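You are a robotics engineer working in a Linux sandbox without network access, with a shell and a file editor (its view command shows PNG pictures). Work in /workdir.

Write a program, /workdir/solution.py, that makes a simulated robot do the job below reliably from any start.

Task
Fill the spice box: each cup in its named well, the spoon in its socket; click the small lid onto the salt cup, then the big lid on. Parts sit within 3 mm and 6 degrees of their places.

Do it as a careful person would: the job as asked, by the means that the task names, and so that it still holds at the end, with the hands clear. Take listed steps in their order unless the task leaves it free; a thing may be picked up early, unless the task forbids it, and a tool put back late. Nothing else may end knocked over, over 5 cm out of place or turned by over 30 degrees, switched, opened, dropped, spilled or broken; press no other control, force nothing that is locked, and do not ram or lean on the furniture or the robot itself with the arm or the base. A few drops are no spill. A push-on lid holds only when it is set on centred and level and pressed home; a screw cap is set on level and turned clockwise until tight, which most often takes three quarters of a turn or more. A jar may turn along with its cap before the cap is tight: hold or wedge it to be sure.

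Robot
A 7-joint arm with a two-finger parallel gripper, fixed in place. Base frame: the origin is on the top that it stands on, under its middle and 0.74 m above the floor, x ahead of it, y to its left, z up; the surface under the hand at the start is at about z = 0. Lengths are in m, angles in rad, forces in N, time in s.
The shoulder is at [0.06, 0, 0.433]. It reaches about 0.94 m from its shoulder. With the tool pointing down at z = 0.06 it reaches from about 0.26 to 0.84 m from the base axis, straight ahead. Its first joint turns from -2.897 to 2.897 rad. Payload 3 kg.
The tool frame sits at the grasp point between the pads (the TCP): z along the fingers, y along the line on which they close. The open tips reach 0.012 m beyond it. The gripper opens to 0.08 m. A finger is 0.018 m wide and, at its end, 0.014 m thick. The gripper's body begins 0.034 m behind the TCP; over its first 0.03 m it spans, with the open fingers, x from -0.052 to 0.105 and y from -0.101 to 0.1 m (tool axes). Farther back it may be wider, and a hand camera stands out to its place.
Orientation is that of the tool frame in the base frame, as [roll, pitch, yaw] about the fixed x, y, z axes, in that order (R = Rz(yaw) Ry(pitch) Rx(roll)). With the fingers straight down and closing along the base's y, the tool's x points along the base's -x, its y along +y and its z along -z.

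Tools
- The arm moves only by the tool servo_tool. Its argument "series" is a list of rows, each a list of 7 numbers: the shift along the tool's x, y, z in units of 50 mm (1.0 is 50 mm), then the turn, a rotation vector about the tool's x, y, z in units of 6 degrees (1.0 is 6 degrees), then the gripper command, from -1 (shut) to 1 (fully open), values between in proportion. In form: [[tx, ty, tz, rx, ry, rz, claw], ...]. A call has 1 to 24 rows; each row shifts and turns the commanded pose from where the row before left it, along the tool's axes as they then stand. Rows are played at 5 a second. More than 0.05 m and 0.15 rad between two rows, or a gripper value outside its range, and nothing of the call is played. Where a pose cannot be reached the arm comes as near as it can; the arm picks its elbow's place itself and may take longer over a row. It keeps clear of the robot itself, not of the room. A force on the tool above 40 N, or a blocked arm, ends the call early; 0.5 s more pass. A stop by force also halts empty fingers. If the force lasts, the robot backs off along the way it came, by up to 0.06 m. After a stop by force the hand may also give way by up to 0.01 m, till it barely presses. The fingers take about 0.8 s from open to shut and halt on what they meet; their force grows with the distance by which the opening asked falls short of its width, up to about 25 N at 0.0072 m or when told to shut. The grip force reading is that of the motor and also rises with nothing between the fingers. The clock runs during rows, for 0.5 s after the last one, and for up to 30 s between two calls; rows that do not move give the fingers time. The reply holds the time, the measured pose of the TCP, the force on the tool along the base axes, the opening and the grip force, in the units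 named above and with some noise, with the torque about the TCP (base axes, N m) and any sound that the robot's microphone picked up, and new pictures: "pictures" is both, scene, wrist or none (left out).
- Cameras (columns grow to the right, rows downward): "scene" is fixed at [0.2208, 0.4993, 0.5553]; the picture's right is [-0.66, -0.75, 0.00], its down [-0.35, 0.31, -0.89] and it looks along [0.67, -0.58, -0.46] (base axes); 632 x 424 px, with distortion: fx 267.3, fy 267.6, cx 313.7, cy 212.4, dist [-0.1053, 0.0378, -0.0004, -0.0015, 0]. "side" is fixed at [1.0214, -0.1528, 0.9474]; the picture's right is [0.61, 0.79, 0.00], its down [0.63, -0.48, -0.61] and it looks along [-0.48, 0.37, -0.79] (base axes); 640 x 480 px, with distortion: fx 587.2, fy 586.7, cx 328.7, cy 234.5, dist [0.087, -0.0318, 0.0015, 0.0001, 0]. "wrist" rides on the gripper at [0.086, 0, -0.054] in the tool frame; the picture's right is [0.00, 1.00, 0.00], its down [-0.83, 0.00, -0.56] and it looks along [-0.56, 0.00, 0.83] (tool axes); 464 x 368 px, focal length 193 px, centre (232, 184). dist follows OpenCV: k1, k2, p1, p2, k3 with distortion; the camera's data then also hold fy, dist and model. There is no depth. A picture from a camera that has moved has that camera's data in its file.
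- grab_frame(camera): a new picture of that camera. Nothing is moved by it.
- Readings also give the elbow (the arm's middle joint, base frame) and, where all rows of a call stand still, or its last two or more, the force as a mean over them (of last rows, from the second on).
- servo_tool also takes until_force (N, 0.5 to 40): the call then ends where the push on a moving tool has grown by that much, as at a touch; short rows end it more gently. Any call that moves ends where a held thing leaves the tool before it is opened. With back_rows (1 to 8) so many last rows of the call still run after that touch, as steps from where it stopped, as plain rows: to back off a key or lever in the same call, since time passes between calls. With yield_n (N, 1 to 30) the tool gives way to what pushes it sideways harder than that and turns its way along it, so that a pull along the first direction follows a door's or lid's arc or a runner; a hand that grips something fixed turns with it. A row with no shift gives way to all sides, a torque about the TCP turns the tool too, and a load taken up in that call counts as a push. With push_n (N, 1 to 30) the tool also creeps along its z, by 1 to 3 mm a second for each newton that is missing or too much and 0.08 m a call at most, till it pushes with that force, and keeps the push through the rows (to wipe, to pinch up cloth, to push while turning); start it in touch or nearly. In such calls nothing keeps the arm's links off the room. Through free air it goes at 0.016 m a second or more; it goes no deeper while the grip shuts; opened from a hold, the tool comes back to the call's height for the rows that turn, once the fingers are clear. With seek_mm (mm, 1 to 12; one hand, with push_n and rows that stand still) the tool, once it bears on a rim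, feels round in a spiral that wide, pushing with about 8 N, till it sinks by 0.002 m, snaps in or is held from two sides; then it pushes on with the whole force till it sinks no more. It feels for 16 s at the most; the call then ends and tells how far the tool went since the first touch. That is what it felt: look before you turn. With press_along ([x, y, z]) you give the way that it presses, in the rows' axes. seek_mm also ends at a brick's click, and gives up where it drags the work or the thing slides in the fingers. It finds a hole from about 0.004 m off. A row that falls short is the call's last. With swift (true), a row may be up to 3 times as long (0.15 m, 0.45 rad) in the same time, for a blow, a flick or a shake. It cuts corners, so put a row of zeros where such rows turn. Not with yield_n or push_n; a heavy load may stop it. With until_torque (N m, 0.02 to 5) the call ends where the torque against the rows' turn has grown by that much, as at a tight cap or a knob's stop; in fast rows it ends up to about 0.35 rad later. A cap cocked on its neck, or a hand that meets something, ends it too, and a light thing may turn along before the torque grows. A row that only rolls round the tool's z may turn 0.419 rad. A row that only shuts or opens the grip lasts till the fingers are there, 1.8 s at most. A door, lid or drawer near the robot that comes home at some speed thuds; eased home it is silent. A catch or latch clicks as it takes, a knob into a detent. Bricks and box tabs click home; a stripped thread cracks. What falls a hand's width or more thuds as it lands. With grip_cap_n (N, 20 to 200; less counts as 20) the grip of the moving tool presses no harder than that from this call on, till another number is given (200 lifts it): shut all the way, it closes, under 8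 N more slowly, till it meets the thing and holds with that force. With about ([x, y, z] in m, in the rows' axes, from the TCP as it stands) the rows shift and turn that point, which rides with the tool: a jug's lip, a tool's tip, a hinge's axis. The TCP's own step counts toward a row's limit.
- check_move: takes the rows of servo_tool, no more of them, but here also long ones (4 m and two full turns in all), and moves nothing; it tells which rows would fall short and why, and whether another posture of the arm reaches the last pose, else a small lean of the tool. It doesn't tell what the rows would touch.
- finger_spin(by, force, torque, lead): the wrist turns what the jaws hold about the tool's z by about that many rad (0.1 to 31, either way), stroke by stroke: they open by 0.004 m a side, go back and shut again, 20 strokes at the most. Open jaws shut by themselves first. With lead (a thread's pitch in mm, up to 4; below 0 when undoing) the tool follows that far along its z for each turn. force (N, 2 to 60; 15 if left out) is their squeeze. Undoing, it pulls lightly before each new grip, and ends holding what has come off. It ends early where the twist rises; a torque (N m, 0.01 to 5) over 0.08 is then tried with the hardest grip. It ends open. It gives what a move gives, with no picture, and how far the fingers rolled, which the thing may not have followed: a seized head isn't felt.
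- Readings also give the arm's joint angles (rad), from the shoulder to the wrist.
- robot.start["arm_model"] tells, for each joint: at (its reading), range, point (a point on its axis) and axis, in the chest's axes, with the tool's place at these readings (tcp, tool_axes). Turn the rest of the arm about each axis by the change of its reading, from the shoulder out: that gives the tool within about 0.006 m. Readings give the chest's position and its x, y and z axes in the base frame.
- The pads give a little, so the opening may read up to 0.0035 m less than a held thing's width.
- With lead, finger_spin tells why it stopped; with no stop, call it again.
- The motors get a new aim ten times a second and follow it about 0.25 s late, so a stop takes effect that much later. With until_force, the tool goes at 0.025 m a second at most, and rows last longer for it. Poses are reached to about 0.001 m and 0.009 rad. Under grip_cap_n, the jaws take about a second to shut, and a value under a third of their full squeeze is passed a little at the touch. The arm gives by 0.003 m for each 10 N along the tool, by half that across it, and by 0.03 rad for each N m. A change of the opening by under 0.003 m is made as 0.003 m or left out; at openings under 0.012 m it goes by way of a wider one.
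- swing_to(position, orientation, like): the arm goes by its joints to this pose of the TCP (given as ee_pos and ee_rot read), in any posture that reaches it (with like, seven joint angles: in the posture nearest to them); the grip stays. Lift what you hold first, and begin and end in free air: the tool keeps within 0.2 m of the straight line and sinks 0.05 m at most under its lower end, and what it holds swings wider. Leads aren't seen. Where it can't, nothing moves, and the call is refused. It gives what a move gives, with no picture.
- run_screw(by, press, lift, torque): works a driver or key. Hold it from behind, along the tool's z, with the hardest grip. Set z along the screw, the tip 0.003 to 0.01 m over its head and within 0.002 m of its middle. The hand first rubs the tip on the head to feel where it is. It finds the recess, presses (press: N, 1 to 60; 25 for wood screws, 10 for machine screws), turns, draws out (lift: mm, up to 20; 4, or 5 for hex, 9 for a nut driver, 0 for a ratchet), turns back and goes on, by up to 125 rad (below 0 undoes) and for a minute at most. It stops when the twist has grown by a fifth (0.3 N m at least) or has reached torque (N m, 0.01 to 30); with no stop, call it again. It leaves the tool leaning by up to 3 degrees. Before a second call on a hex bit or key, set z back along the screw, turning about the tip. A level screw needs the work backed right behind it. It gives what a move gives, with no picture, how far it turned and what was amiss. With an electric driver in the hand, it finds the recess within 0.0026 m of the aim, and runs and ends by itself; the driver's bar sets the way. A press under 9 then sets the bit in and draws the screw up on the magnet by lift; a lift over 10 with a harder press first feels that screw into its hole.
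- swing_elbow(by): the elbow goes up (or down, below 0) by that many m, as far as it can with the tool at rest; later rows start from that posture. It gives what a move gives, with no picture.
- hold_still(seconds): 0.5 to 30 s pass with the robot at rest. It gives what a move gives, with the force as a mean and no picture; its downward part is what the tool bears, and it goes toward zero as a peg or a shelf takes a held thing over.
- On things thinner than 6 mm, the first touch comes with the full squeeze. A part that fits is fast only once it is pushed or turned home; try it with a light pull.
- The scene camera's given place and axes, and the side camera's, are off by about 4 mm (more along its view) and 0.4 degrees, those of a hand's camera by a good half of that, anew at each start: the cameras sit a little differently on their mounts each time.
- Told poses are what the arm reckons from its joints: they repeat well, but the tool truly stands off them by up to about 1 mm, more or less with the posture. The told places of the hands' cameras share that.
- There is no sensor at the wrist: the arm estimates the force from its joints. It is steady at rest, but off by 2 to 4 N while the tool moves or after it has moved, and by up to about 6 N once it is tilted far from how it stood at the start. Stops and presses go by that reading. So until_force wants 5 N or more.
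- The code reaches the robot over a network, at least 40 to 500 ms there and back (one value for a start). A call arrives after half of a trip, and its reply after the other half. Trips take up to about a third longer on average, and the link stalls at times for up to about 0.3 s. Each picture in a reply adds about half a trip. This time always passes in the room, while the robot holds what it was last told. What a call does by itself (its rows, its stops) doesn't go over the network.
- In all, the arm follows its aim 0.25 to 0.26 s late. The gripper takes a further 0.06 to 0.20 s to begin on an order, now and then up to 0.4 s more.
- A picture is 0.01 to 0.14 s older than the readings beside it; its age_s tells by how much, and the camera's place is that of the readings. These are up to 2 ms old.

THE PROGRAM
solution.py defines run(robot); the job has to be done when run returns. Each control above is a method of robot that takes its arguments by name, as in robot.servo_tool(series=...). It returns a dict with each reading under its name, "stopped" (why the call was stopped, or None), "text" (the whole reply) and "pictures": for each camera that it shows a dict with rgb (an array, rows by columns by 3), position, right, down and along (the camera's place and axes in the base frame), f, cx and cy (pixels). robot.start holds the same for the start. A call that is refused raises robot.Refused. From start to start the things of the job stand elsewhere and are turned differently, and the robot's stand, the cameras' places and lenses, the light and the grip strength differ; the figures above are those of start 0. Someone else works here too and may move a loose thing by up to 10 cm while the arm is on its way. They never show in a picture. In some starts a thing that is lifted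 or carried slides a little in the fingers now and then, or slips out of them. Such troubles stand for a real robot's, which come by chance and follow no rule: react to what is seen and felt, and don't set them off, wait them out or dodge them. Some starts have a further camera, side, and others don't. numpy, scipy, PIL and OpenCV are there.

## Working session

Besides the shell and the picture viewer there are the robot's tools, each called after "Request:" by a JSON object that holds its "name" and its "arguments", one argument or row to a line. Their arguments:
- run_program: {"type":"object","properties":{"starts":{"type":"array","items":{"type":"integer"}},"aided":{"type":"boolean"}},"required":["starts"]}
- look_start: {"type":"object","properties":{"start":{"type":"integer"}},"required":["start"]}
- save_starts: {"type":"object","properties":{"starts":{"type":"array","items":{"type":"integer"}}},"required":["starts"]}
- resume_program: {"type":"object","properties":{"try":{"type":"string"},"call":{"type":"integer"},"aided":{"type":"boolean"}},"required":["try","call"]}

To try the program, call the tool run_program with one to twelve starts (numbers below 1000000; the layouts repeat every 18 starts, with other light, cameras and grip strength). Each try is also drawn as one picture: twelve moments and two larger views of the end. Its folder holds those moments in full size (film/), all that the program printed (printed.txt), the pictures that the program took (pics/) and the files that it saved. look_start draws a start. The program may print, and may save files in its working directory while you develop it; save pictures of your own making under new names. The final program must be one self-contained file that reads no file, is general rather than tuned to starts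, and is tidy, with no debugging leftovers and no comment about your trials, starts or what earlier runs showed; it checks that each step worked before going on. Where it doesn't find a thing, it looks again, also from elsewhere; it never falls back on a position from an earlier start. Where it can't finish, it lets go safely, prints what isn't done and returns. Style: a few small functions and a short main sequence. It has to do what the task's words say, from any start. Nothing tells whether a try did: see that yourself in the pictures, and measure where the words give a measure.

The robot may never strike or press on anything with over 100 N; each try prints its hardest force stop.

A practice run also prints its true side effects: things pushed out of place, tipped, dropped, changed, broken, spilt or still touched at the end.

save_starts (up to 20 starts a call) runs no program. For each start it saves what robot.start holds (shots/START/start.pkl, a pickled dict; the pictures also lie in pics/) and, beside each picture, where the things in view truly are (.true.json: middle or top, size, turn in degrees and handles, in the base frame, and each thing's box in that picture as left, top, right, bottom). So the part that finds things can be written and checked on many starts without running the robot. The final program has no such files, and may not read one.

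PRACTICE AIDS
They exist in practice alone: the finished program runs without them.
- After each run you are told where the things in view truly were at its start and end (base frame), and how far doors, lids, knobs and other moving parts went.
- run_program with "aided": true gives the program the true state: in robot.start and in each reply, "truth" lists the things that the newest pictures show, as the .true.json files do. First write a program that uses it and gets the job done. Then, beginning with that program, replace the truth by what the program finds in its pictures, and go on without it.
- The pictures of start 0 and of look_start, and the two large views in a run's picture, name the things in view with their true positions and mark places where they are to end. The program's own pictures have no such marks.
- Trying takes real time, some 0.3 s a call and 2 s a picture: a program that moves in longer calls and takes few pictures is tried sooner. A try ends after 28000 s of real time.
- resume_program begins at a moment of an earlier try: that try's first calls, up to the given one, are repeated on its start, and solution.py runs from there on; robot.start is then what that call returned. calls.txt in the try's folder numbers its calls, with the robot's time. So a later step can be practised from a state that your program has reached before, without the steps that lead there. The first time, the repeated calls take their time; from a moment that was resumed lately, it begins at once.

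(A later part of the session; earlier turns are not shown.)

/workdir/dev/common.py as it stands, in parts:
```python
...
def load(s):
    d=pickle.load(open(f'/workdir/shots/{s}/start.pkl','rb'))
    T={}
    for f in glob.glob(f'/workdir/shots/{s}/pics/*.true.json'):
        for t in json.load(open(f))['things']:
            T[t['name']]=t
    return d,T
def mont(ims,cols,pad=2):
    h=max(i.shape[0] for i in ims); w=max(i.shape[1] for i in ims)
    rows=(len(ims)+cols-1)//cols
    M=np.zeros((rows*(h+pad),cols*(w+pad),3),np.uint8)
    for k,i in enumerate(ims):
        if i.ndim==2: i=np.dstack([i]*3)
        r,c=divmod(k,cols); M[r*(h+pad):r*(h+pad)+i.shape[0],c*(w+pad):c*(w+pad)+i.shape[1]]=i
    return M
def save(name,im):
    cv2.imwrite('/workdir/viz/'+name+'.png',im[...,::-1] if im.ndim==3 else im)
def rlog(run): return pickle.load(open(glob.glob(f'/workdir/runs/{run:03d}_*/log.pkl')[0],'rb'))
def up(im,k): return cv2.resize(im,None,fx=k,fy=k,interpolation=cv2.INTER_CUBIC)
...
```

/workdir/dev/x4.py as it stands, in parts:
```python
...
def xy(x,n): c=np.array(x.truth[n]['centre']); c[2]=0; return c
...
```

View /workdir/viz/a.png

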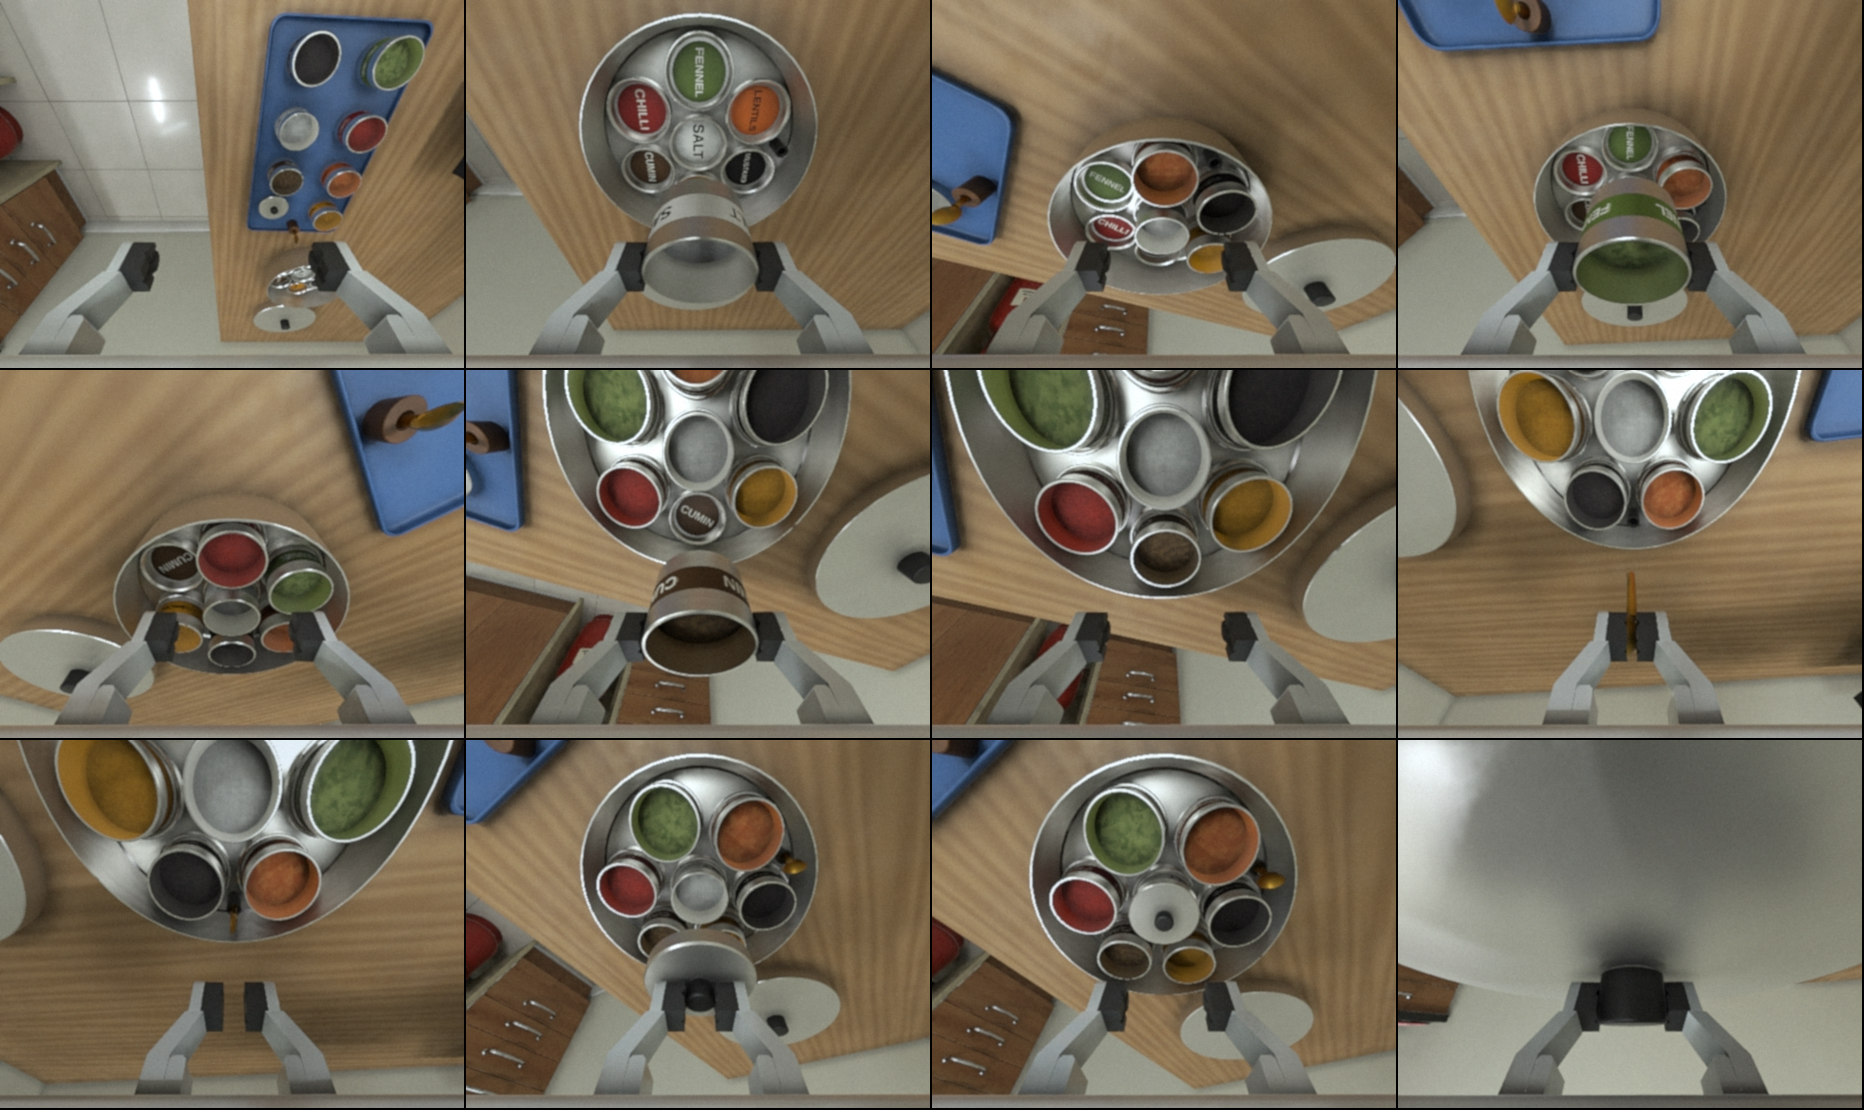

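```bash
cd /workdir; grep -E "^look|   (grip|lift|wait|over|low) " runs/009_start25/dbg.txt | cut -c1-150 | sed -n 1,45p; cd dev; python - <<'E'
from common import *
L=rlog(9)
for i in (1,4,7,8,9,10,16,17,18): l=L[i]; print(i,l['tag'],l['ee_pos'],l['ee_rot'],l['joint angles'],l['pictures']['wrist'].get('age_s'))
for t in L[0]['truth']: 
    if t['name'] in('blue tray','spice spoon','big lid','small lid','spice box','salt cup'): print({k:v for k,v in t.items() if k!='box'})
E
```

```text
   grip t 8.5 rel [ -0.  -1. -19.] z 0.026 tilt 0 gap 0.0533 35.7 F [0.1, -0.6, 0.1]  
   lift t 9.9 rel [ -1.  -1. -19.] z 0.096 tilt 0 gap 0.0533 36.0 F [-0.2, -1.4, 0.1]  
   wait t 10.9 rel [ -1.  -1. -19.] z 0.096 tilt 0 gap 0.0533 35.2 F [-0.3, -1.3, 0.0]  
look salt cup t 14.0 p [ 0.5053 -0.257   0.1599] err [ 0.3  1.  -0.1] F [0.2, 0.1, -1.2] gap 0.0533 35.6 
   over t 14.9 rel [  1.  -1. -18.] z 0.096 tilt 0 gap 0.0533 35.7 F [0.8, -1.5, -1.0]  
   low t 17.1 rel [  1.  -0. -19.] z 0.052 tilt 0 gap 0.0533 35.4 F [0.9, 0.0, -0.1]  
   grip t 33.4 rel [  0.  -1. -19.] z 0.026 tilt 0 gap 0.0533 35.9 F [0.3, -0.5, 1.5]  
   lift t 34.8 rel [  0.  -1. -19.] z 0.097 tilt 0 gap 0.0533 35.9 F [-0.7, -0.8, -0.4]  
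   wait t 35.8 rel [  0.  -1. -18.] z 0.097 tilt 0 gap 0.0533 35.6 F [-0.3, -0.3, -0.6]  
look turmeric cup t 38.9 p [ 0.5727 -0.2607  0.1586] err [ 0.  -0.4 -1.4] F [-0.4, -0.1, -1.5] gap 0.0533 36.0 
   over t 40.0 rel [  1.  -0. -19.] z 0.095 tilt 0 gap 0.0533 35.5 F [-0.6, -1.5, -1.6]  
   low t 42.1 rel [  1.   0. -19.] z 0.053 tilt 0 gap 0.0533 36.1 F [1.3, -0.7, 1.0]  
   grip t 75.8 rel [ -0.  -1. -21.] z 0.026 tilt 0 gap 0.0533 36.1 F [1.5, -0.2, 1.5]  
   lift t 77.2 rel [ -0.  -1. -21.] z 0.096 tilt 0 gap 0.0533 35.7 F [0.5, -1.4, -1.2]  
   wait t 78.3 rel [ -0.  -1. -21.] z 0.096 tilt 0 gap 0.0533 36.2 F [0.9, -2.0, -1.4]  
look mustard cup t 82.7 p [ 0.5417 -0.2011  0.1562] err [-2.5  0.9 -3.8] F [0.2, -0.1, 1.1] gap 0.0533 36.2 
   over t 83.8 rel [  0.   1. -20.] z 0.091 tilt 1 gap 0.0533 35.8 F [-0.6, -1.6, 0.0]  
   low t 86.0 rel [  0.   1. -21.] z 0.048 tilt 2 gap 0.0533 35.9 F [-0.4, 0.0, -1.0]  
   grip t 110.5 rel [ -0.   0. -19.] z 0.026 tilt 0 gap 0.0533 36.1 F [1.6, -0.9, 0.8]  
   lift t 112.0 rel [  0.   1. -19.] z 0.096 tilt 0 gap 0.0533 36.2 F [1.1, -0.5, -1.4]  
   wait t 113.0 rel [  0.   0. -19.] z 0.096 tilt 0 gap 0.0533 35.5 F [0.9, -0.5, -0.4]  
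look lentils cup t 115.0 p [ 0.4701 -0.1977  0.1604] err [ 1.3 -0.2  0.4] F [-0.5, -0.6, -0.8] gap 0.0533 35.9 
   over t 116.0 rel [ -0.   1. -20.] z 0.095 tilt 0 gap 0.0533 35.5 F [-0.6, -1.7, -0.9]  
   low t 118.1 rel [  0.   1. -19.] z 0.053 tilt 0 gap 0.0533 35.7 F [1.9, -0.8, -0.3]  
   grip t 149.9 rel [  0.  -0. -18.] z 0.026 tilt 0 gap 0.0533 35.7 F [1.6, -1.1, 0.5]  
   lift t 152.1 rel [  0.  -0. -18.] z 0.096 tilt 0 gap 0.0533 36.1 F [0.2, -0.3, -1.0]  
   wait t 153.1 rel [  0.  -0. -18.] z 0.096 tilt 0 gap 0.0533 35.9 F [0.1, -0.4, -1.0]  
look fennel cup t 156.0 p [ 0.4308 -0.2526  0.1593] err [ 0.2 -0.4 -0.7] F [0.7, -0.7, 0.1] gap 0.0533 36.0 
   over t 157.7 rel [  0.  -0. -18.] z 0.097 tilt 1 gap 0.0533 36.2 F [0.0, -1.9, 0.1]  
   low t 159.8 rel [ -0.   0. -18.] z 0.053 tilt 1 gap 0.0533 35.7 F [-0.1, -1.4, 0.4]  
   grip t 191.3 rel [ -0.  -3. -15.] z 0.026 tilt 0 gap 0.0536 35.9 F [1.6, -0.8, 1.5]  
   lift t 192.7 rel [ -0.  -3. -15.] z 0.097 tilt 0 gap 0.0536 36.1 F [0.8, -0.5, -1.5]  
   wait t 193.8 rel [ -0.  -3. -16.] z 0.096 tilt 0 gap 0.0536 36.1 F [1.2, -0.6, -1.5]  
look chilli cup t 198.0 p [ 0.4498 -0.3104  0.1559] err [ 0.9  2.2 -4.1] F [0.5, -0.4, -0.3] gap 0.0536 35.5 
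   over t 198.9 rel [  2.   3. -15.] z 0.097 tilt 0 gap 0.0536 35.8 F [-0.7, 0.0, 0.1]  
   low t 201.1 rel [  2.   2. -16.] z 0.053 tilt 1 gap 0.0536 35.8 F [-1.3, -0.9, 0.1]  
   grip t 215.0 rel [  0.  -2. -19.] z 0.026 tilt 0 gap 0.0533 36.0 F [0.8, -0.2, 0.5]  
   lift t 216.4 rel [  0.  -1. -19.] z 0.096 tilt 0 gap 0.0533 35.2 F [0.5, -0.1, -2.0]  
   wait t 217.5 rel [  0.  -2. -18.] z 0.096 tilt 0 gap 0.0533 36.1 F [0.5, -0.2, -1.8]  
look cumin cup t 219.7 p [ 0.5161 -0.3186  0.1589] err [ 1.1  3.2 -1.1] F [-0.5, -1.6, -0.9] gap 0.0533 35.7 
   over t 220.8 rel [  1.  -2. -19.] z 0.096 tilt 0 gap 0.0533 36.0 F [-0.2, -0.2, -1.8]  
   low t 223.0 rel [  1.  -2. -18.] z 0.054 tilt 0 gap 0.0533 36.4 F [-0.9, -0.4, 0.6]  
   grip t 252.5 rel [ -0.  -0. -20.] z 0.032 tilt 0 gap 0.0044 36.2 F [1.7, -0.9, 1.9]  
   lift t 254.0 rel [ -1.  -0. -21.] z 0.094 tilt 1 gap 0.0044 35.9 F [1.6, -1.0, -0.7]  
   wait t 255.0 rel [ -0.  -0. -21.] z 0.094 tilt 1 gap 0.0044 35.8 F [1.6, -1.1, -0.7]  
1 look salt cup [0.5053, -0.257, 0.1599] [-3.14, 0.004, 3.126] [-0.456, 0.414, -0.059, 2.335, 0.061, 0.389, -0.552] 0.037
4 look turmeric cup [0.5727, -0.2607, 0.1586] [3.14, 0.0, 3.108] [-0.387, 0.534, -0.077, 2.11, 0.084, 0.501, -0.494] 0.024
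7 look mustard cup [0.5417, -0.2011, 0.1562] [3.126, -0.009, -2.199] [-0.492, 0.442, 0.087, 2.292, -0.099, 0.429, -1.264] 0.018
8  [0.5415, -0.2009, 0.1113] [3.126, -0.007, -2.203] [-0.478, 0.559, 0.068, 2.26, -0.119, 0.342, -1.246] 0.033
9  [0.5374, -0.2021, 0.1208] [3.122, 0.007, -2.192] [-0.529, 0.529, 0.106, 2.281, -0.124, 0.354, -1.267] 0.034
10 look lentils cup [0.4701, -0.1977, 0.1604] [-3.14, 0.002, 2.006] [-0.01, 0.337, -0.372, 2.52, 0.375, 0.328, 0.417] 0.021
16 look chilli cup [0.4498, -0.3104, 0.1559] [3.135, 0.004, -2.236] [-0.766, 0.396, 0.082, 2.382, -0.075, 0.372, -1.527] 0.015
17  [0.449, -0.3102, 0.1117] [3.136, 0.005, -2.237] [-0.724, 0.518, 0.042, 2.351, -0.058, 0.278, -1.538] 0.046
18  [0.4474, -0.3134, 0.1134] [3.136, 0.004, -2.229] [-0.745, 0.515, 0.051, 2.351, -0.077, 0.283, -1.541] 0.041
{'name': 'spice box', 'centre': [0.505, -0.258, 0.027], 'size': [0.208, 0.208, 0.054], 'yaw': -1.0, 'tilt': 0, 'foot_top_z': [0.0, 0.054]}
{'name': 'salt cup', 'centre': [0.093, -0.358, 0.026], 'size': [0.054, 0.054, 0.044], 'yaw': -2.0, 'tilt': 0, 'foot_top_z': [0.004, 0.048]}
{'name': 'spice spoon', 'centre': [0.315, -0.319, 0.032], 'size': [0.02, 0.006, 0.055], 'yaw': -2.0, 'tilt': 0, 'foot_top_z': [0.004, 0.059]}
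{'name': 'small lid', 'centre': [0.263, -0.367, 0.015], 'size': [0.06, 0.06, 0.022], 'yaw': -2.0, 'tilt': 0, 'foot_top_z': [0.004, 0.026]}
{'name': 'big lid', 'centre': [0.77, -0.272, 0.024], 'size': [0.214, 0.214, 0.049], 'yaw': -9.0, 'tilt': 0, 'foot_top_z': [0.0, 0.049]}
{'name': 'blue tray', 'centre': [0.15, -0.312, 0.014], 'size': [0.37, 0.2, 0.028], 'yaw': -2.0, 'tilt': 0, 'foot_top_z': [0.0, 0.028]}
```

```bash
cd /workdir; cat dev/ev.py; python dev/ev.py 7 2>&1 | cut -c1-220 | head -60; python dev/ev.py 6 | cut -c1-220 | head -30
```

```text
import sys,re,glob,numpy as np
for d in sorted(glob.glob('/workdir/runs/%03d_*'%int(sys.argv[1]))):
    print(d.split('/')[-1]); cur=None; g=None
    for l in open(d+'/dbg.txt'):
        m=re.match(r'\s+(\w+) t ([\d.]+) rel \[(.*?)\] z ([\d.-]+) tilt (\d+) gap ([\d.]+) ([\d.]+)',l)
        if m:
            rel=np.array(m[3].split(),float); tag=m[1]
            if tag=='grip': g=rel; gf=float(m[7])
            elif tag in('lift','wait','over','low') and (abs(rel[2]-g[2])>2.5 or abs(np.hypot(*rel[:2])-np.hypot(*g[:2]))>2.5 or int(m[5])>1 or float(m[7])<gf*0.7):
                print('  ',cur,tag,'t',m[2],'rel',g,'->',rel,'tilt',m[5],'gap',m[6],m[7]); g=rel
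        elif re.match('MOVED|SLIP|LOST|STOP|SHORT',l): print('  ',l.strip()[:150])
        elif not l.startswith(' '): cur=l.strip()
007_start10
   STOP stopped in row 4: the held thing left the tool; the commanded pose is now the measured one
   chilli cup lift t 129.1 rel [ -1.  -0. -19.] -> [ -5.  -4. -89.] tilt 0 gap 0.0281 0.1
   SLIP at lift chilli cup [0.262, -0.115, 0.026] 0 [ 0.267 -0.111  0.   ]
007_start22
   MOVED blue tray [0.314, -0.048, 0.014] [0.195, 0.46, -0.313] 87.0 90.0 t 34.2 tcp [0.2475 0.3562 0.1155]
   MOVED blue tray [0.195, 0.46, -0.313] [0.314, -0.048, 0.014] 90.0 87.0 t 44.9 tcp [ 0.3543 -0.191   0.1304]
   SHORT [ 0.268 -0.015  0.13 ] [0.245  0.0885 0.1311] chest axes: [[1.0, 0.0, 0.0], [0.0, 1.0, 0.0], [0.0, 0.0, 1.0]]
   SHORT [ 0.268 -0.015  0.045] [0.2447 0.0876 0.13  ] chest axes: [[1.0, 0.0, 0.0], [0.0, 1.0, 0.0], [0.0, 0.0, 1.0]]
   lentils cup lift t 71.3 rel [  23. -102. -104.] -> [ -1.   0. -89.] tilt 0 gap 0.0 29.9
   SLIP at lift lentils cup [0.268, -0.015, 0.026] 0 [ 0.268 -0.015  0.   ]
   SHORT [ 0.268 -0.015  0.045] [ 0.2683 -0.0152  0.1211] chest axes: [[1.0, 0.0, 0.0], [0.0, 1.0, 0.0], [0.0, 0.0, 1.0]]
   SLIP at lift lentils cup [0.268, -0.015, 0.026] 0 [ 0.268 -0.015  0.   ]
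   SHORT [ 0.268 -0.015  0.045] [ 0.2694 -0.0146  0.1188] chest axes: [[1.0, 0.0, 0.0], [0.0, 1.0, 0.0], [0.0, 0.0, 1.0]]
   SLIP at lift lentils cup [0.268, -0.015, 0.026] 0 [ 0.268 -0.015  0.   ]
   SHORT [ 0.268 -0.015  0.045] [ 0.269  -0.0154  0.1177] chest axes: [[1.0, 0.0, 0.0], [0.0, 1.0, 0.0], [0.0, 0.0, 1.0]]
   SLIP at lift lentils cup [0.268, -0.015, 0.026] 0 [ 0.268 -0.015  0.   ]
   SHORT [0.2409 0.2241 0.039 ] [0.2431 0.224  0.064 ] chest axes: [[1.0, 0.0, 0.0], [0.0, 1.0, 0.0], [0.0, 0.0, 1.0]]
   SHORT [0.1588 0.2948 0.048 ] [0.1591 0.2949 0.07  ] chest axes: [[1.0, 0.0, 0.0], [0.0, 1.0, 0.0], [0.0, 0.0, 1.0]]
   MOVED blue tray [0.314, -0.048, 0.014] [0.195, 0.46, -0.313] 87.0 90.0 t 198.3 tcp [0.3018 0.5811 0.0431]
   MOVED blue tray [0.195, 0.46, -0.313] [0.314, -0.048, 0.014] 90.0 87.0 t 204.8 tcp [0.2434 0.2913 0.1151]
007_start23
   SHORT [0.267 0.025 0.045] [0.2688 0.0254 0.1214] chest axes: [[1.0, 0.0, 0.0], [0.0, 1.0, 0.0], [0.0, 0.0, 1.0]]
   fennel cup lift t 94.4 rel [ -2.  -0. -95.] -> [ -2.  -0. -90.] tilt 0 gap 0.0 18.4
   SLIP at lift fennel cup [0.267, 0.025, 0.026] 0 [0.267 0.025 0.   ]
   SHORT [0.267 0.025 0.045] [0.2691 0.0253 0.1221] chest axes: [[1.0, 0.0, 0.0], [0.0, 1.0, 0.0], [0.0, 0.0, 1.0]]
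   fennel cup lift t 103.0 rel [ -2.  -0. -96.] -> [ -1.  -0. -89.] tilt 0 gap 0.0 16.9
   SLIP at lift fennel cup [0.267, 0.025, 0.026] 0 [0.267 0.025 0.   ]
   SHORT [0.267 0.025 0.045] [0.2692 0.025  0.1218] chest axes: [[1.0, 0.0, 0.0], [0.0, 1.0, 0.0], [0.0, 0.0, 1.0]]
   fennel cup lift t 111.7 rel [ -2.   0. -96.] -> [ -2.   0. -89.] tilt 0 gap 0.0 21.2
   SLIP at lift fennel cup [0.267, 0.025, 0.026] 0 [0.267 0.025 0.   ]
   SHORT [0.267 0.025 0.045] [0.2692 0.0251 0.1128] chest axes: [[1.0, 0.0, 0.0], [0.0, 1.0, 0.0], [0.0, 0.0, 1.0]]
   SLIP at lift fennel cup [0.267, 0.025, 0.026] 0 [0.267 0.025 0.   ]
   big lid over t 219.3 rel [ -0.   1. -19.] -> [  0.   0. -23.] tilt 0 gap 0.031 26.6
007_start25
007_start26
   MOVED blue tray [0.605, 0.329, -0.313] [0.339, -0.106, 0.014] 45.0 45.0 t 49.7 tcp [ 0.2736 -0.2383  0.1296]
   MOVED blue tray [0.339, -0.106, 0.014] [0.605, 0.329, -0.313] 45.0 45.0 t 214.0 tcp [0.7294 0.3248 0.0434]
   MOVED blue tray [0.605, 0.329, -0.313] [0.339, -0.106, 0.014] 45.0 45.0 t 220.6 tcp [0.5616 0.1422 0.1149]
007_start28
   MOVED salt cup [0.334, -0.179, 0.026] [0.323, -0.151, 0.026] 45.0 51.0 t 7.1 tcp [ 0.3337 -0.1787  0.0448]
   salt cup lift t 16.6 rel [  0.   0. -19.] -> [  1.   1. -90.] tilt 0 gap 0.0469 0.1
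   salt cup wait t 17.4 rel [  1.   1. -90.] -> [  0.   1. -89.] tilt 0 gap 0.0 24.9
   SLIP at lift salt cup [0.323, -0.15, 0.026] 0 [ 0.323 -0.151  0.   ]
   MOVED blue tray [0.605, 0.329, -0.313] [0.339, -0.106, 0.014] 45.0 45.0 t 68.3 tcp [ 0.2732 -0.2393  0.1291]
   SHORT [0.5112 0.0925 0.115 ] [0.5114 0.0919 0.127 ] chest axes: [[1.0, 0.0001, 0.0], [-0.0001, 1.0, 0.0], [0.0, 0.0, 1.0]]
   MOVED blue tray [0.339, -0.106, 0.014] [0.605, 0.329, -0.313] 45.0 45.0 t 234.0 tcp [0.7949 0.31   0.0447]
   MOVED blue tray [0.605, 0.329, -0.313] [0.339, -0.106, 0.014] 45.0 45.0 t 241.9 tcp [0.5575 0.1387 0.1153]
007_start33
   SHORT [0.267 0.025 0.045] [0.2683 0.0254 0.1218] chest axes: [[1.0, 0.0, 0.0], [0.0, 1.0, 0.0], [0.0, 0.0, 1.0]]
   fennel cup lift t 91.7 rel [ -1.  -0. -96.] -> [ -1.  -0. -90.] tilt 0 gap 0.0 27.8
   SLIP at lift fennel cup [0.267, 0.025, 0.026] 0 [0.267 0.025 0.   ]
   STOP stopped in row 5: the force on the tool passed its limit at 40 N (the readings are from after the stop); the commanded pose is now the measured o
   chilli cup lift t 122.7 rel [  8.  28. -27.] -> [  9.  24. -33.] tilt 14 gap 0.0008 38.8
   chilli cup wait t 123.8 rel [  9.  24. -33.] -> [  9.  24. -33.] tilt 14 gap 0.0008 39.3
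   SLIP at lift chilli cup [0.276, 0.133, 0.081] 14 [0.267 0.11  0.   ]
   LOST {'name': 'chilli cup', 'centre': [0.276, 0.133, 0.081], 'size': [0.054, 0.054, 0.044], 'yaw': 162.0, 'tilt': 14, 'foot_top_z': [0.053, 0.109]}
   MOVED chilli cup [0.276, 0.133, 0.081] [0.301, 0.143, 0.026] 162.0 165.0 t 127.2 tcp [0.363  0.1938 0.128 ]
   SHORT [0.3166 0.526  0.115 ] [0.3355 0.3798 0.1115] stops so far: 1, the hardest at 40 N
   SHORT [0.3161 0.5258 0.072 ] [0.3325 0.3962 0.1059] stops so far: 1, the hardest at 40 N
006_start10
   salt cup lift t 9.3 rel [ -1.   0. -19.] -> [  0.   5. -88.] tilt 0 gap 0.0542 0.0
   salt cup over t 10.3 rel [  0.   5. -88.] -> [ -5.  -2. -89.] tilt 0 gap 0.0 21.3
   SLIP in carry {'name': 'salt cup', 'centre': [0.334, -0.174, 0.026], 'size': [0.054, 0.054, 0.044], 'yaw': 45.0, 'tilt': 0, 'foot_top_z': [0.004, 0.04
   turmeric cup lift t 41.0 rel [-133.  226.  -19.] -> [-133.  226.  -89.] tilt 0 gap 0.0 24.3
   SLIP at lift {'name': 'turmeric cup', 'centre': [0.387, 0.009, 0.026], 'size': [0.054, 0.054, 0.044], 'yaw': 45.0, 'tilt': 0, 'foot_top_z': [0.004, 0.
   turmeric cup lift t 49.4 rel [-134.  227.  -19.] -> [-133.  226.  -90.] tilt 0 gap 0.0 24.1
   SLIP at lift {'name': 'turmeric cup', 'centre': [0.387, 0.009, 0.026], 'size': [0.054, 0.054, 0.044], 'yaw': 45.0, 'tilt': 0, 'foot_top_z': [0.004, 0.
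   turmeric cup lift t 58.0 rel [-133.  227.  -19.] -> [-134.  226.  -89.] tilt 0 gap 0.0 22.5
   SLIP at lift {'name': 'turmeric cup', 'centre': [0.387, 0.009, 0.026], 'size': [0.054, 0.054, 0.044], 'yaw': 45.0, 'tilt': 0, 'foot_top_z': [0.004, 0.
   turmeric cup lift t 66.3 rel [-134.  227.  -19.] -> [-134.  226.  -90.] tilt 0 gap 0.0 24.4
   SLIP at lift {'name': 'turmeric cup', 'centre': [0.387, 0.009, 0.026], 'size': [0.054, 0.054, 0.044], 'yaw': 45.0, 'tilt': 0, 'foot_top_z': [0.004, 0.
   mustard cup lift t 76.2 rel [   3. -130.  -19.] -> [   3. -130.  -88.] tilt 0 gap 0.0535 31.0
   mustard cup over t 81.2 rel [   3. -130.  -88.] -> [-444.  126.  -90.] tilt 0 gap 0.0535 30.9
   MOVED chilli cup [0.268, -0.111, 0.096] [0.721, -0.366, 0.098] 45.0 -164.0 t 81.2 tcp [ 0.7184 -0.3655  0.1164]
   mustard cup low t 83.8 rel [-444.  126.  -90.] -> [-408.  260.  -77.] tilt 0 gap 0.0535 30.8
   lentils cup lift t 101.7 rel [-213. -207.  -66.] -> [-213. -208. -136.] tilt 0 gap 0.0 23.9
   SLIP at lift {'name': 'lentils cup', 'centre': [0.327, -0.051, 0.026], 'size': [0.054, 0.054, 0.044], 'yaw': 45.0, 'tilt': 0, 'foot_top_z': [0.004, 0.
   lentils cup lift t 110.2 rel [-213. -207.  -66.] -> [-212. -208. -136.] tilt 0 gap 0.0 21.5
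   SLIP at lift {'name': 'lentils cup', 'centre': [0.327, -0.051, 0.026], 'size': [0.054, 0.054, 0.044], 'yaw': 45.0, 'tilt': 0, 'foot_top_z': [0.004, 0.
   lentils cup lift t 118.5 rel [-213. -207.  -66.] -> [-212. -208. -136.] tilt 0 gap 0.0 22.0
   SLIP at lift {'name': 'lentils cup', 'centre': [0.327, -0.051, 0.026], 'size': [0.054, 0.054, 0.044], 'yaw': 45.0, 'tilt': 0, 'foot_top_z': [0.004, 0.
   lentils cup lift t 126.9 rel [-212. -207.  -66.] -> [-213. -207. -136.] tilt 0 gap 0.0 15.4
   SLIP at lift {'name': 'lentils cup', 'centre': [0.327, -0.051, 0.026], 'size': [0.054, 0.054, 0.044], 'yaw': 45.0, 'tilt': 0, 'foot_top_z': [0.004, 0.
   SLIP at lift {'name': 'fennel cup', 'centre': [0.207, -0.171, 0.026], 'size': [0.054, 0.054, 0.044], 'yaw': 45.0, 'tilt': 0, 'foot_top_z': [0.004, 0.0
   SLIP at lift {'name': 'fennel cup', 'centre': [0.207, -0.171, 0.026], 'size': [0.054, 0.054, 0.044], 'yaw': 45.0, 'tilt': 0, 'foot_top_z': [0.004, 0.0
   SLIP at lift {'name': 'fennel cup', 'centre': [0.207, -0.171, 0.026], 'size': [0.054, 0.054, 0.044], 'yaw': 45.0, 'tilt': 0, 'foot_top_z': [0.004, 0.0
   SLIP at lift {'name': 'fennel cup', 'centre': [0.207, -0.171, 0.026], 'size': [0.054, 0.054, 0.044], 'yaw': 45.0, 'tilt': 0, 'foot_top_z': [0.004, 0.0
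   LOST {'name': 'chilli cup', 'centre': [0.609, -0.702, -0.713], 'size': [0.054, 0.054, 0.044], 'yaw': 160.0, 'tilt': 90, 'foot_top_z': [-0.751, -0.675]
   SLIP at lift {'name': 'cumin cup', 'centre': [0.395, -0.119, 0.026], 'size': [0.054, 0.054, 0.044], 'yaw': 45.0, 'tilt': 0, 'foot_top_z': [0.004, 0.04
```

```bash
cd /workdir/dev; cat > v2.py <<'E'
from common import *
L=rlog(9)
ims=[up(L[i]['pictures']['wrist']['rgb'][140:330,137:327],2.4) for i in (1,4,7,10,13,16,19,22,23,25,26,28)]
save('a',mont(ims,4))
E
python v2.py
```

```text
(no output)
```

View /workdir/viz/a.png

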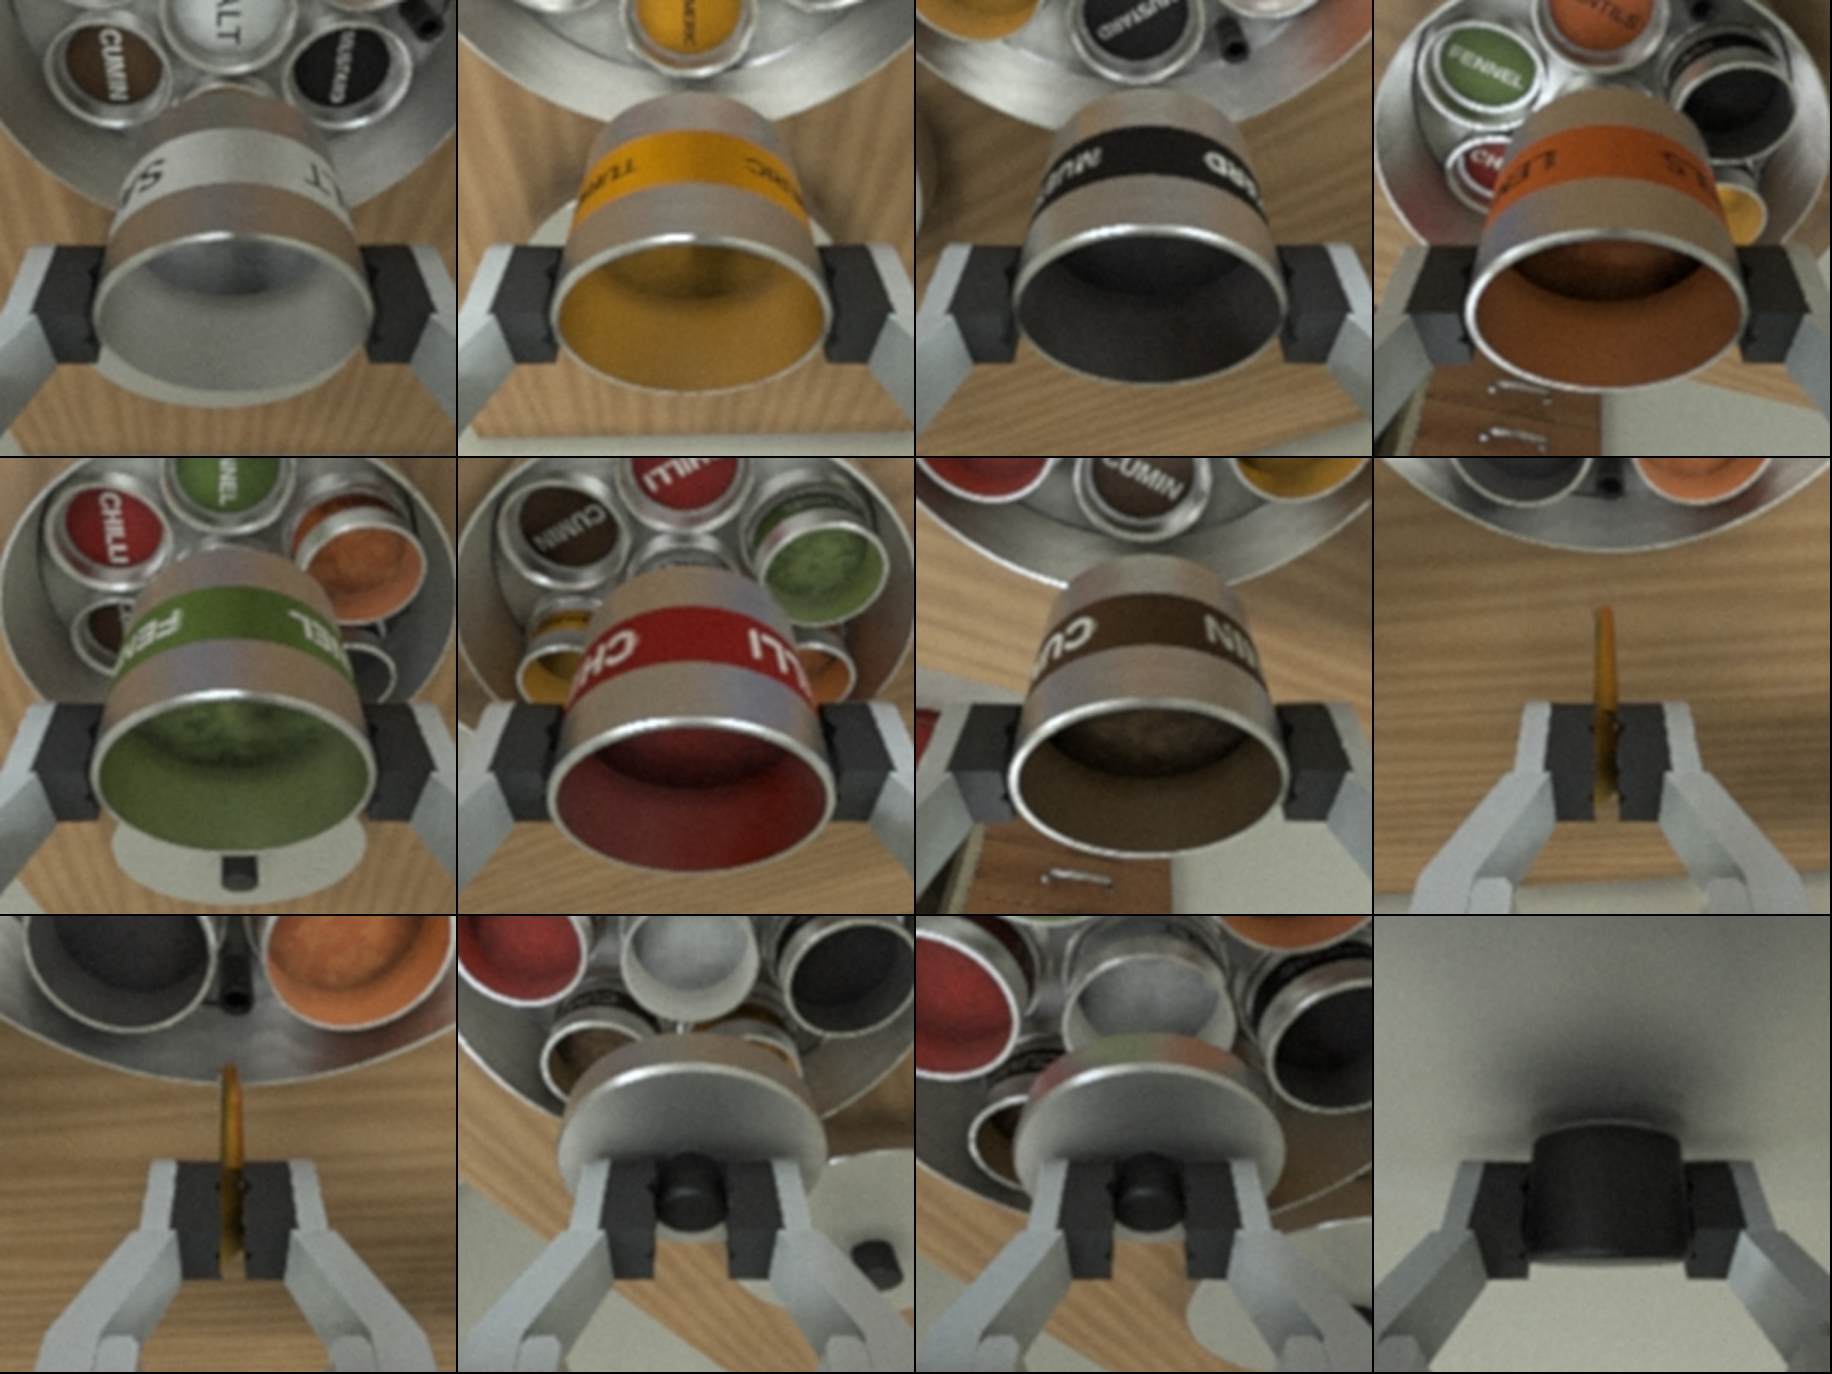

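```bash
cd /workdir/dev; cat > p1.py <<'E'
import cv2
import numpy as np
from scipy.ndimage import gaussian_filter1d, maximum_filter
from scipy.optimize import least_squares, linear_sum_assignment
from scipy.signal import fftconvolve
from scipy.spatial.transform import Rotation

def at(xy, z):
    return np.array([xy[0], xy[1], z])

def polar(radius, angle):
    return np.stack([radius * np.cos(angle), radius * np.sin(angle), 0 * radius * angle], -1)

def circle(centre, radius, count=72):
    return centre + polar(radius, np.arange(count) * 2 * np.pi / count)

class View:
    def __init__(self, picture, free_rows=None):
        self.picture = picture
        self.place = np.array(picture["position"])
        self.axes = np.column_stack([picture[key] for key in ("right", "down", "along")])
        self.mount = np.zeros(6)
        self.image = np.log(picture["rgb"].astype(np.float32) + 6)
        self.rows = free_rows or len(self.image) - 1

    def project(self, points, mount=None):
        mount = self.mount if mount is None else mount
        local = ((points - self.place) @ self.axes - mount[:3]) @ Rotation.from_rotvec(mount[3:]).as_matrix()
        flat = np.clip(local[..., :2] / np.maximum(local[..., 2:], 1e-3), -3, 3)
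        k1, k2, p1, p2, k3 = self.picture.get("dist", np.zeros(5))
        r2 = (flat**2).sum(-1, keepdims=True)
        flat = flat * (1 + r2 * (k1 + r2 * (k2 + r2 * k3)) + 2 * flat @ [[p2], [p1]]) + r2 * [p2, p1]
        f = self.picture["f"]
        return flat * [f, self.picture.get("fy", f)] + [self.picture["cx"], self.picture["cy"]]

    def sample(self, pixels):
        grid = pixels.reshape(-1, pixels.shape[-2], 2).astype(np.float32)
        out = cv2.remap(self.image[: self.rows], grid, None, cv2.INTER_LINEAR, borderValue=(np.nan,) * 3)
        return out.reshape(*pixels.shape[:-1], 3)

    def colour(self, centre, radii):
        seen = self.sample(self.project(np.vstack([circle(centre, r, 16) for r in radii])))
        seen = seen[~np.isnan(seen[:, 0])]
        if len(seen) < 8 * len(radii):
            return np.full(3, np.nan)
        red, green, blue = np.median(seen, 0)
        return np.array([red - green, green - blue, (red + green + blue) / 3])

    def rings(self, centre, radius, reach, least=0.4):
        step = max(radius / 30, reach / 220)
        ticks = np.arange(-int((reach + radius) / step), int((reach + radius) / step) + 1) * step
        grid = centre + np.stack([*np.meshgrid(ticks, ticks), np.zeros((len(ticks),) * 2)], -1)
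        plan = cv2.GaussianBlur(self.sample(self.project(grid)), (5, 5), 0.8)
        slope = np.gradient(plan, axis=1) + 1j * np.gradient(plan, axis=0)
        twice, power = (slope**2).sum(-1), (abs(slope) ** 2).sum(-1)
        valid = ~np.isnan(power)
        field = np.nan_to_num(twice / (power + 0.003))
        span = np.arange(-int(radius / step) - 3, int(radius / step) + 4)
        spoke = span + 1j * span[:, None]
        band = np.exp(-0.5 * ((abs(spoke) - radius / step) / 1.0) ** 2)
        band /= band.sum()
        score = fftconvolve(field, band * np.exp(-2j * np.angle(spoke)), "same").real
        score /= np.maximum(fftconvolve(valid, band, "same"), 0.7)
        peaks = (score == maximum_filter(score, 9)) & (score > least) & (np.linalg.norm(grid - centre, axis=-1) < reach)
        return sorted(zip(score[peaks], grid[peaks]), key=lambda peak: -peak[0])
E
cat > t1.py <<'E'
from common import *
from p1 import *
import time
S=list(range(36))+[1000,54321]
for s in S:
    d,T=load(s); v=View(d['pictures']['scene'])
    t=time.time()
    out=f'{s:5d} '
    for name,r,z in (('spice box',0.103,0.0535),('big lid',0.107,0.02)):
        pk=v.rings(np.array([0.2,0,z]),r,0.9,0.2)
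        c=np.array(T[name]['centre'][:2]); oth=[np.array(T[n]['centre'][:2]) for n in ('spice box','big lid')]
        hit=[(sc,p) for sc,p in pk if np.linalg.norm(p[:2]-c)<0.025]
        miss=[sc for sc,p in pk if min(np.linalg.norm(p[:2]-o) for o in oth)>0.06]
        out+=f'{name} {hit[0][0] if hit else 0:.2f} e{np.linalg.norm(hit[0][1][:2]-c)*1000 if hit else 0:3.0f} fp {max(miss+[0]):.2f} | '
    b=np.array(T['spice box']['centre']); b[2]=0.0475
    pk=v.rings(b,0.0265,0.6,0.3)
    cups=[np.array(t['centre'][:2]) for n,t in T.items() if 'cup' in n]
    hs=[max([sc for sc,p in pk if np.linalg.norm(p[:2]-c)<0.02]+[0]) for c in cups]
    miss=[sc for sc,p in pk if min(np.linalg.norm(p[:2]-o) for o in cups+[np.array(T['small lid']['centre'][:2])])>0.05 and np.linalg.norm(p-b)>0.12]
    print(out,np.sort(hs).round(2),'fp',np.round(miss[:2],2),round(time.time()-t,2))
E
python t1.py
```

```text
    0 spice box 0.67 e  6 fp 0.45 | big lid 0.84 e  1 fp 0.45 |  [0.58 0.72 0.75 0.75 0.88 0.89 0.9 ] fp [0.55 0.52] 0.22
    1 spice box 0.78 e  2 fp 0.40 | big lid 0.84 e  6 fp 0.41 |  [0.66 0.68 0.78 0.8  0.86 0.87 0.88] fp [0.53 0.38] 0.19
    2 spice box 0.63 e  9 fp 0.44 | big lid 0.90 e  5 fp 0.45 |  [0.64 0.71 0.76 0.78 0.87 0.89 0.91] fp [0.47 0.42] 0.2
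    3 spice box 0.60 e  5 fp 0.40 | big lid 0.75 e  2 fp 0.41 |  [0.62 0.67 0.71 0.71 0.73 0.75 0.79] fp [0.53 0.48] 0.19
    4 spice box 0.64 e  5 fp 0.47 | big lid 0.90 e  4 fp 0.47 |  [0.67 0.68 0.7  0.76 0.77 0.77 0.81] fp [0.5  0.37] 0.19
    5 spice box 0.67 e  6 fp 0.46 | big lid 0.86 e  9 fp 0.48 |  [0.72 0.73 0.75 0.76 0.87 0.89 0.9 ] fp [0.63 0.53] 0.19
    6 spice box 0.46 e  9 fp 0.42 | big lid 0.71 e 20 fp 0.42 |  [0.65 0.65 0.68 0.7  0.74 0.8  0.85] fp [0.39 0.35] 0.18
    7 spice box 0.64 e  8 fp 0.45 | big lid 0.88 e  3 fp 0.46 |  [0.74 0.75 0.79 0.83 0.85 0.86 0.89] fp [0.65 0.38] 0.18
    8 spice box 0.66 e  7 fp 0.46 | big lid 0.90 e  5 fp 0.46 |  [0.7  0.74 0.76 0.79 0.87 0.9  0.91] fp [0.57 0.41] 0.19
    9 spice box 0.70 e 15 fp 0.47 | big lid 0.85 e 12 fp 0.45 |  [0.51 0.66 0.71 0.76 0.8  0.84 0.84] fp [0.5  0.49] 0.19
   10 spice box 0.48 e 18 fp 0.58 | big lid 0.27 e 12 fp 0.56 |  [0.73 0.77 0.78 0.8  0.8  0.8  0.84] fp [0.46 0.44] 0.19
   11 spice box 0.50 e 14 fp 0.48 | big lid 0.76 e 23 fp 0.48 |  [0.71 0.74 0.76 0.76 0.79 0.85 0.87] fp [0.4  0.35] 0.19
   12 spice box 0.62 e  4 fp 0.46 | big lid 0.81 e 10 fp 0.44 |  [0.76 0.76 0.76 0.87 0.87 0.89 0.9 ] fp [0.61 0.36] 0.19
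   13 spice box 0.58 e  5 fp 0.49 | big lid 0.79 e  4 fp 0.46 |  [0.69 0.72 0.78 0.79 0.8  0.81 0.85] fp [0.46 0.46] 0.19
   14 spice box 0.51 e  2 fp 0.60 | big lid 0.84 e  5 fp 0.55 |  [0.43 0.73 0.74 0.77 0.78 0.79 0.85] fp [0.57 0.42] 0.19
   15 spice box 0.70 e  4 fp 0.46 | big lid 0.88 e  1 fp 0.48 |  [0.7  0.76 0.79 0.82 0.89 0.9  0.92] fp [0.59 0.48] 0.19
   16 spice box 0.68 e  6 fp 0.51 | big lid 0.84 e 13 fp 0.52 |  [0.6  0.76 0.78 0.83 0.89 0.9  0.93] fp [0.49 0.42] 0.19
   17 spice box 0.75 e 13 fp 0.43 | big lid 0.87 e 15 fp 0.41 |  [0.72 0.74 0.74 0.81 0.81 0.86 0.88] fp [0.55 0.32] 0.19
   18 spice box 0.58 e  6 fp 0.49 | big lid 0.78 e 10 fp 0.51 |  [0.8  0.84 0.85 0.86 0.86 0.88 0.89] fp [0.36 0.33] 0.18
   19 spice box 0.66 e 11 fp 0.54 | big lid 0.90 e 10 fp 0.52 |  [0.78 0.78 0.8  0.82 0.88 0.91 0.92] fp [0.59 0.49] 0.19
   20 spice box 0.73 e  5 fp 0.47 | big lid 0.87 e 13 fp 0.48 |  [0.76 0.76 0.81 0.81 0.89 0.9  0.91] fp [0.62 0.36] 0.19
   21 spice box 0.65 e  6 fp 0.55 | big lid 0.52 e 11 fp 0.56 |  [0.66 0.76 0.76 0.86 0.88 0.89 0.92] fp [0.45 0.4 ] 0.2
   22 spice box 0.75 e  5 fp 0.62 | big lid 0.87 e  5 fp 0.60 |  [0.67 0.7  0.77 0.81 0.84 0.87 0.88] fp [0.54 0.49] 0.19
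   23 spice box 0.74 e  5 fp 0.44 | big lid 0.72 e  9 fp 0.44 |  [0.67 0.69 0.73 0.76 0.8  0.82 0.85] fp [0.61 0.42] 0.18
   24 spice box 0.56 e  0 fp 0.56 | big lid 0.84 e  2 fp 0.52 |  [0.7  0.74 0.77 0.79 0.83 0.86 0.87] fp [0.43 0.4 ] 0.18
   25 spice box 0.56 e  5 fp 0.37 | big lid 0.84 e 10 fp 0.37 |  [0.6  0.72 0.74 0.78 0.8  0.82 0.83] fp [0.63 0.59] 0.18
   26 spice box 0.48 e  6 fp 0.56 | big lid 0.69 e 13 fp 0.54 |  [0.77 0.8  0.81 0.81 0.82 0.86 0.87] fp [0.42 0.32] 0.19
   27 spice box 0.63 e  8 fp 0.46 | big lid 0.65 e  3 fp 0.46 |  [0.6  0.72 0.75 0.75 0.82 0.84 0.92] fp [0.65 0.38] 0.19
   28 spice box 0.49 e 13 fp 0.48 | big lid 0.58 e 17 fp 0.49 |  [0.76 0.82 0.83 0.83 0.84 0.87 0.87] fp [0.43 0.43] 0.19
   29 spice box 0.68 e  2 fp 0.44 | big lid 0.86 e 10 fp 0.48 |  [0.7  0.74 0.78 0.8  0.89 0.89 0.91] fp [0.53 0.41] 0.19
   30 spice box 0.68 e  8 fp 0.41 | big lid 0.82 e  1 fp 0.40 |  [0.65 0.72 0.75 0.77 0.78 0.79 0.83] fp [0.57 0.52] 0.19
   31 spice box 0.59 e  7 fp 0.48 | big lid 0.73 e  8 fp 0.39 |  [0.72 0.75 0.76 0.77 0.78 0.78 0.84] fp [0.53 0.45] 0.19
   32 spice box 0.56 e 10 fp 0.44 | big lid 0.84 e 15 fp 0.44 |  [0.73 0.76 0.76 0.78 0.78 0.83 0.84] fp [0.48 0.42] 0.19
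   33 spice box 0.76 e  2 fp 0.44 | big lid 0.84 e  3 fp 0.44 |  [0.66 0.67 0.73 0.73 0.76 0.83 0.86] fp [0.56 0.35] 0.19
   34 spice box 0.65 e  6 fp 0.48 | big lid 0.88 e  5 fp 0.49 |  [0.66 0.71 0.73 0.77 0.89 0.9  0.9 ] fp [0.54 0.44] 0.2
   35 spice box 0.77 e  4 fp 0.41 | big lid 0.87 e  2 fp 0.41 |  [0.65 0.68 0.76 0.8  0.82 0.83 0.86] fp [0.62 0.43] 0.19
 1000 spice box 0.61 e  6 fp 0.45 | big lid 0.86 e  7 fp 0.45 |  [0.82 0.82 0.83 0.86 0.88 0.89 0.89] fp [0.4  0.33] 0.18
54321 spice box 0.73 e  6 fp 0.44 | big lid 0.65 e  4 fp 0.42 |  [0.6  0.64 0.7  0.76 0.77 0.79 0.85] fp [0.56 0.48] 0.18/workdir/dev/p1.py:57: RuntimeWarning: invalid value encountered in divide
  field = np.nan_to_num(twice / (power + 0.003))
```

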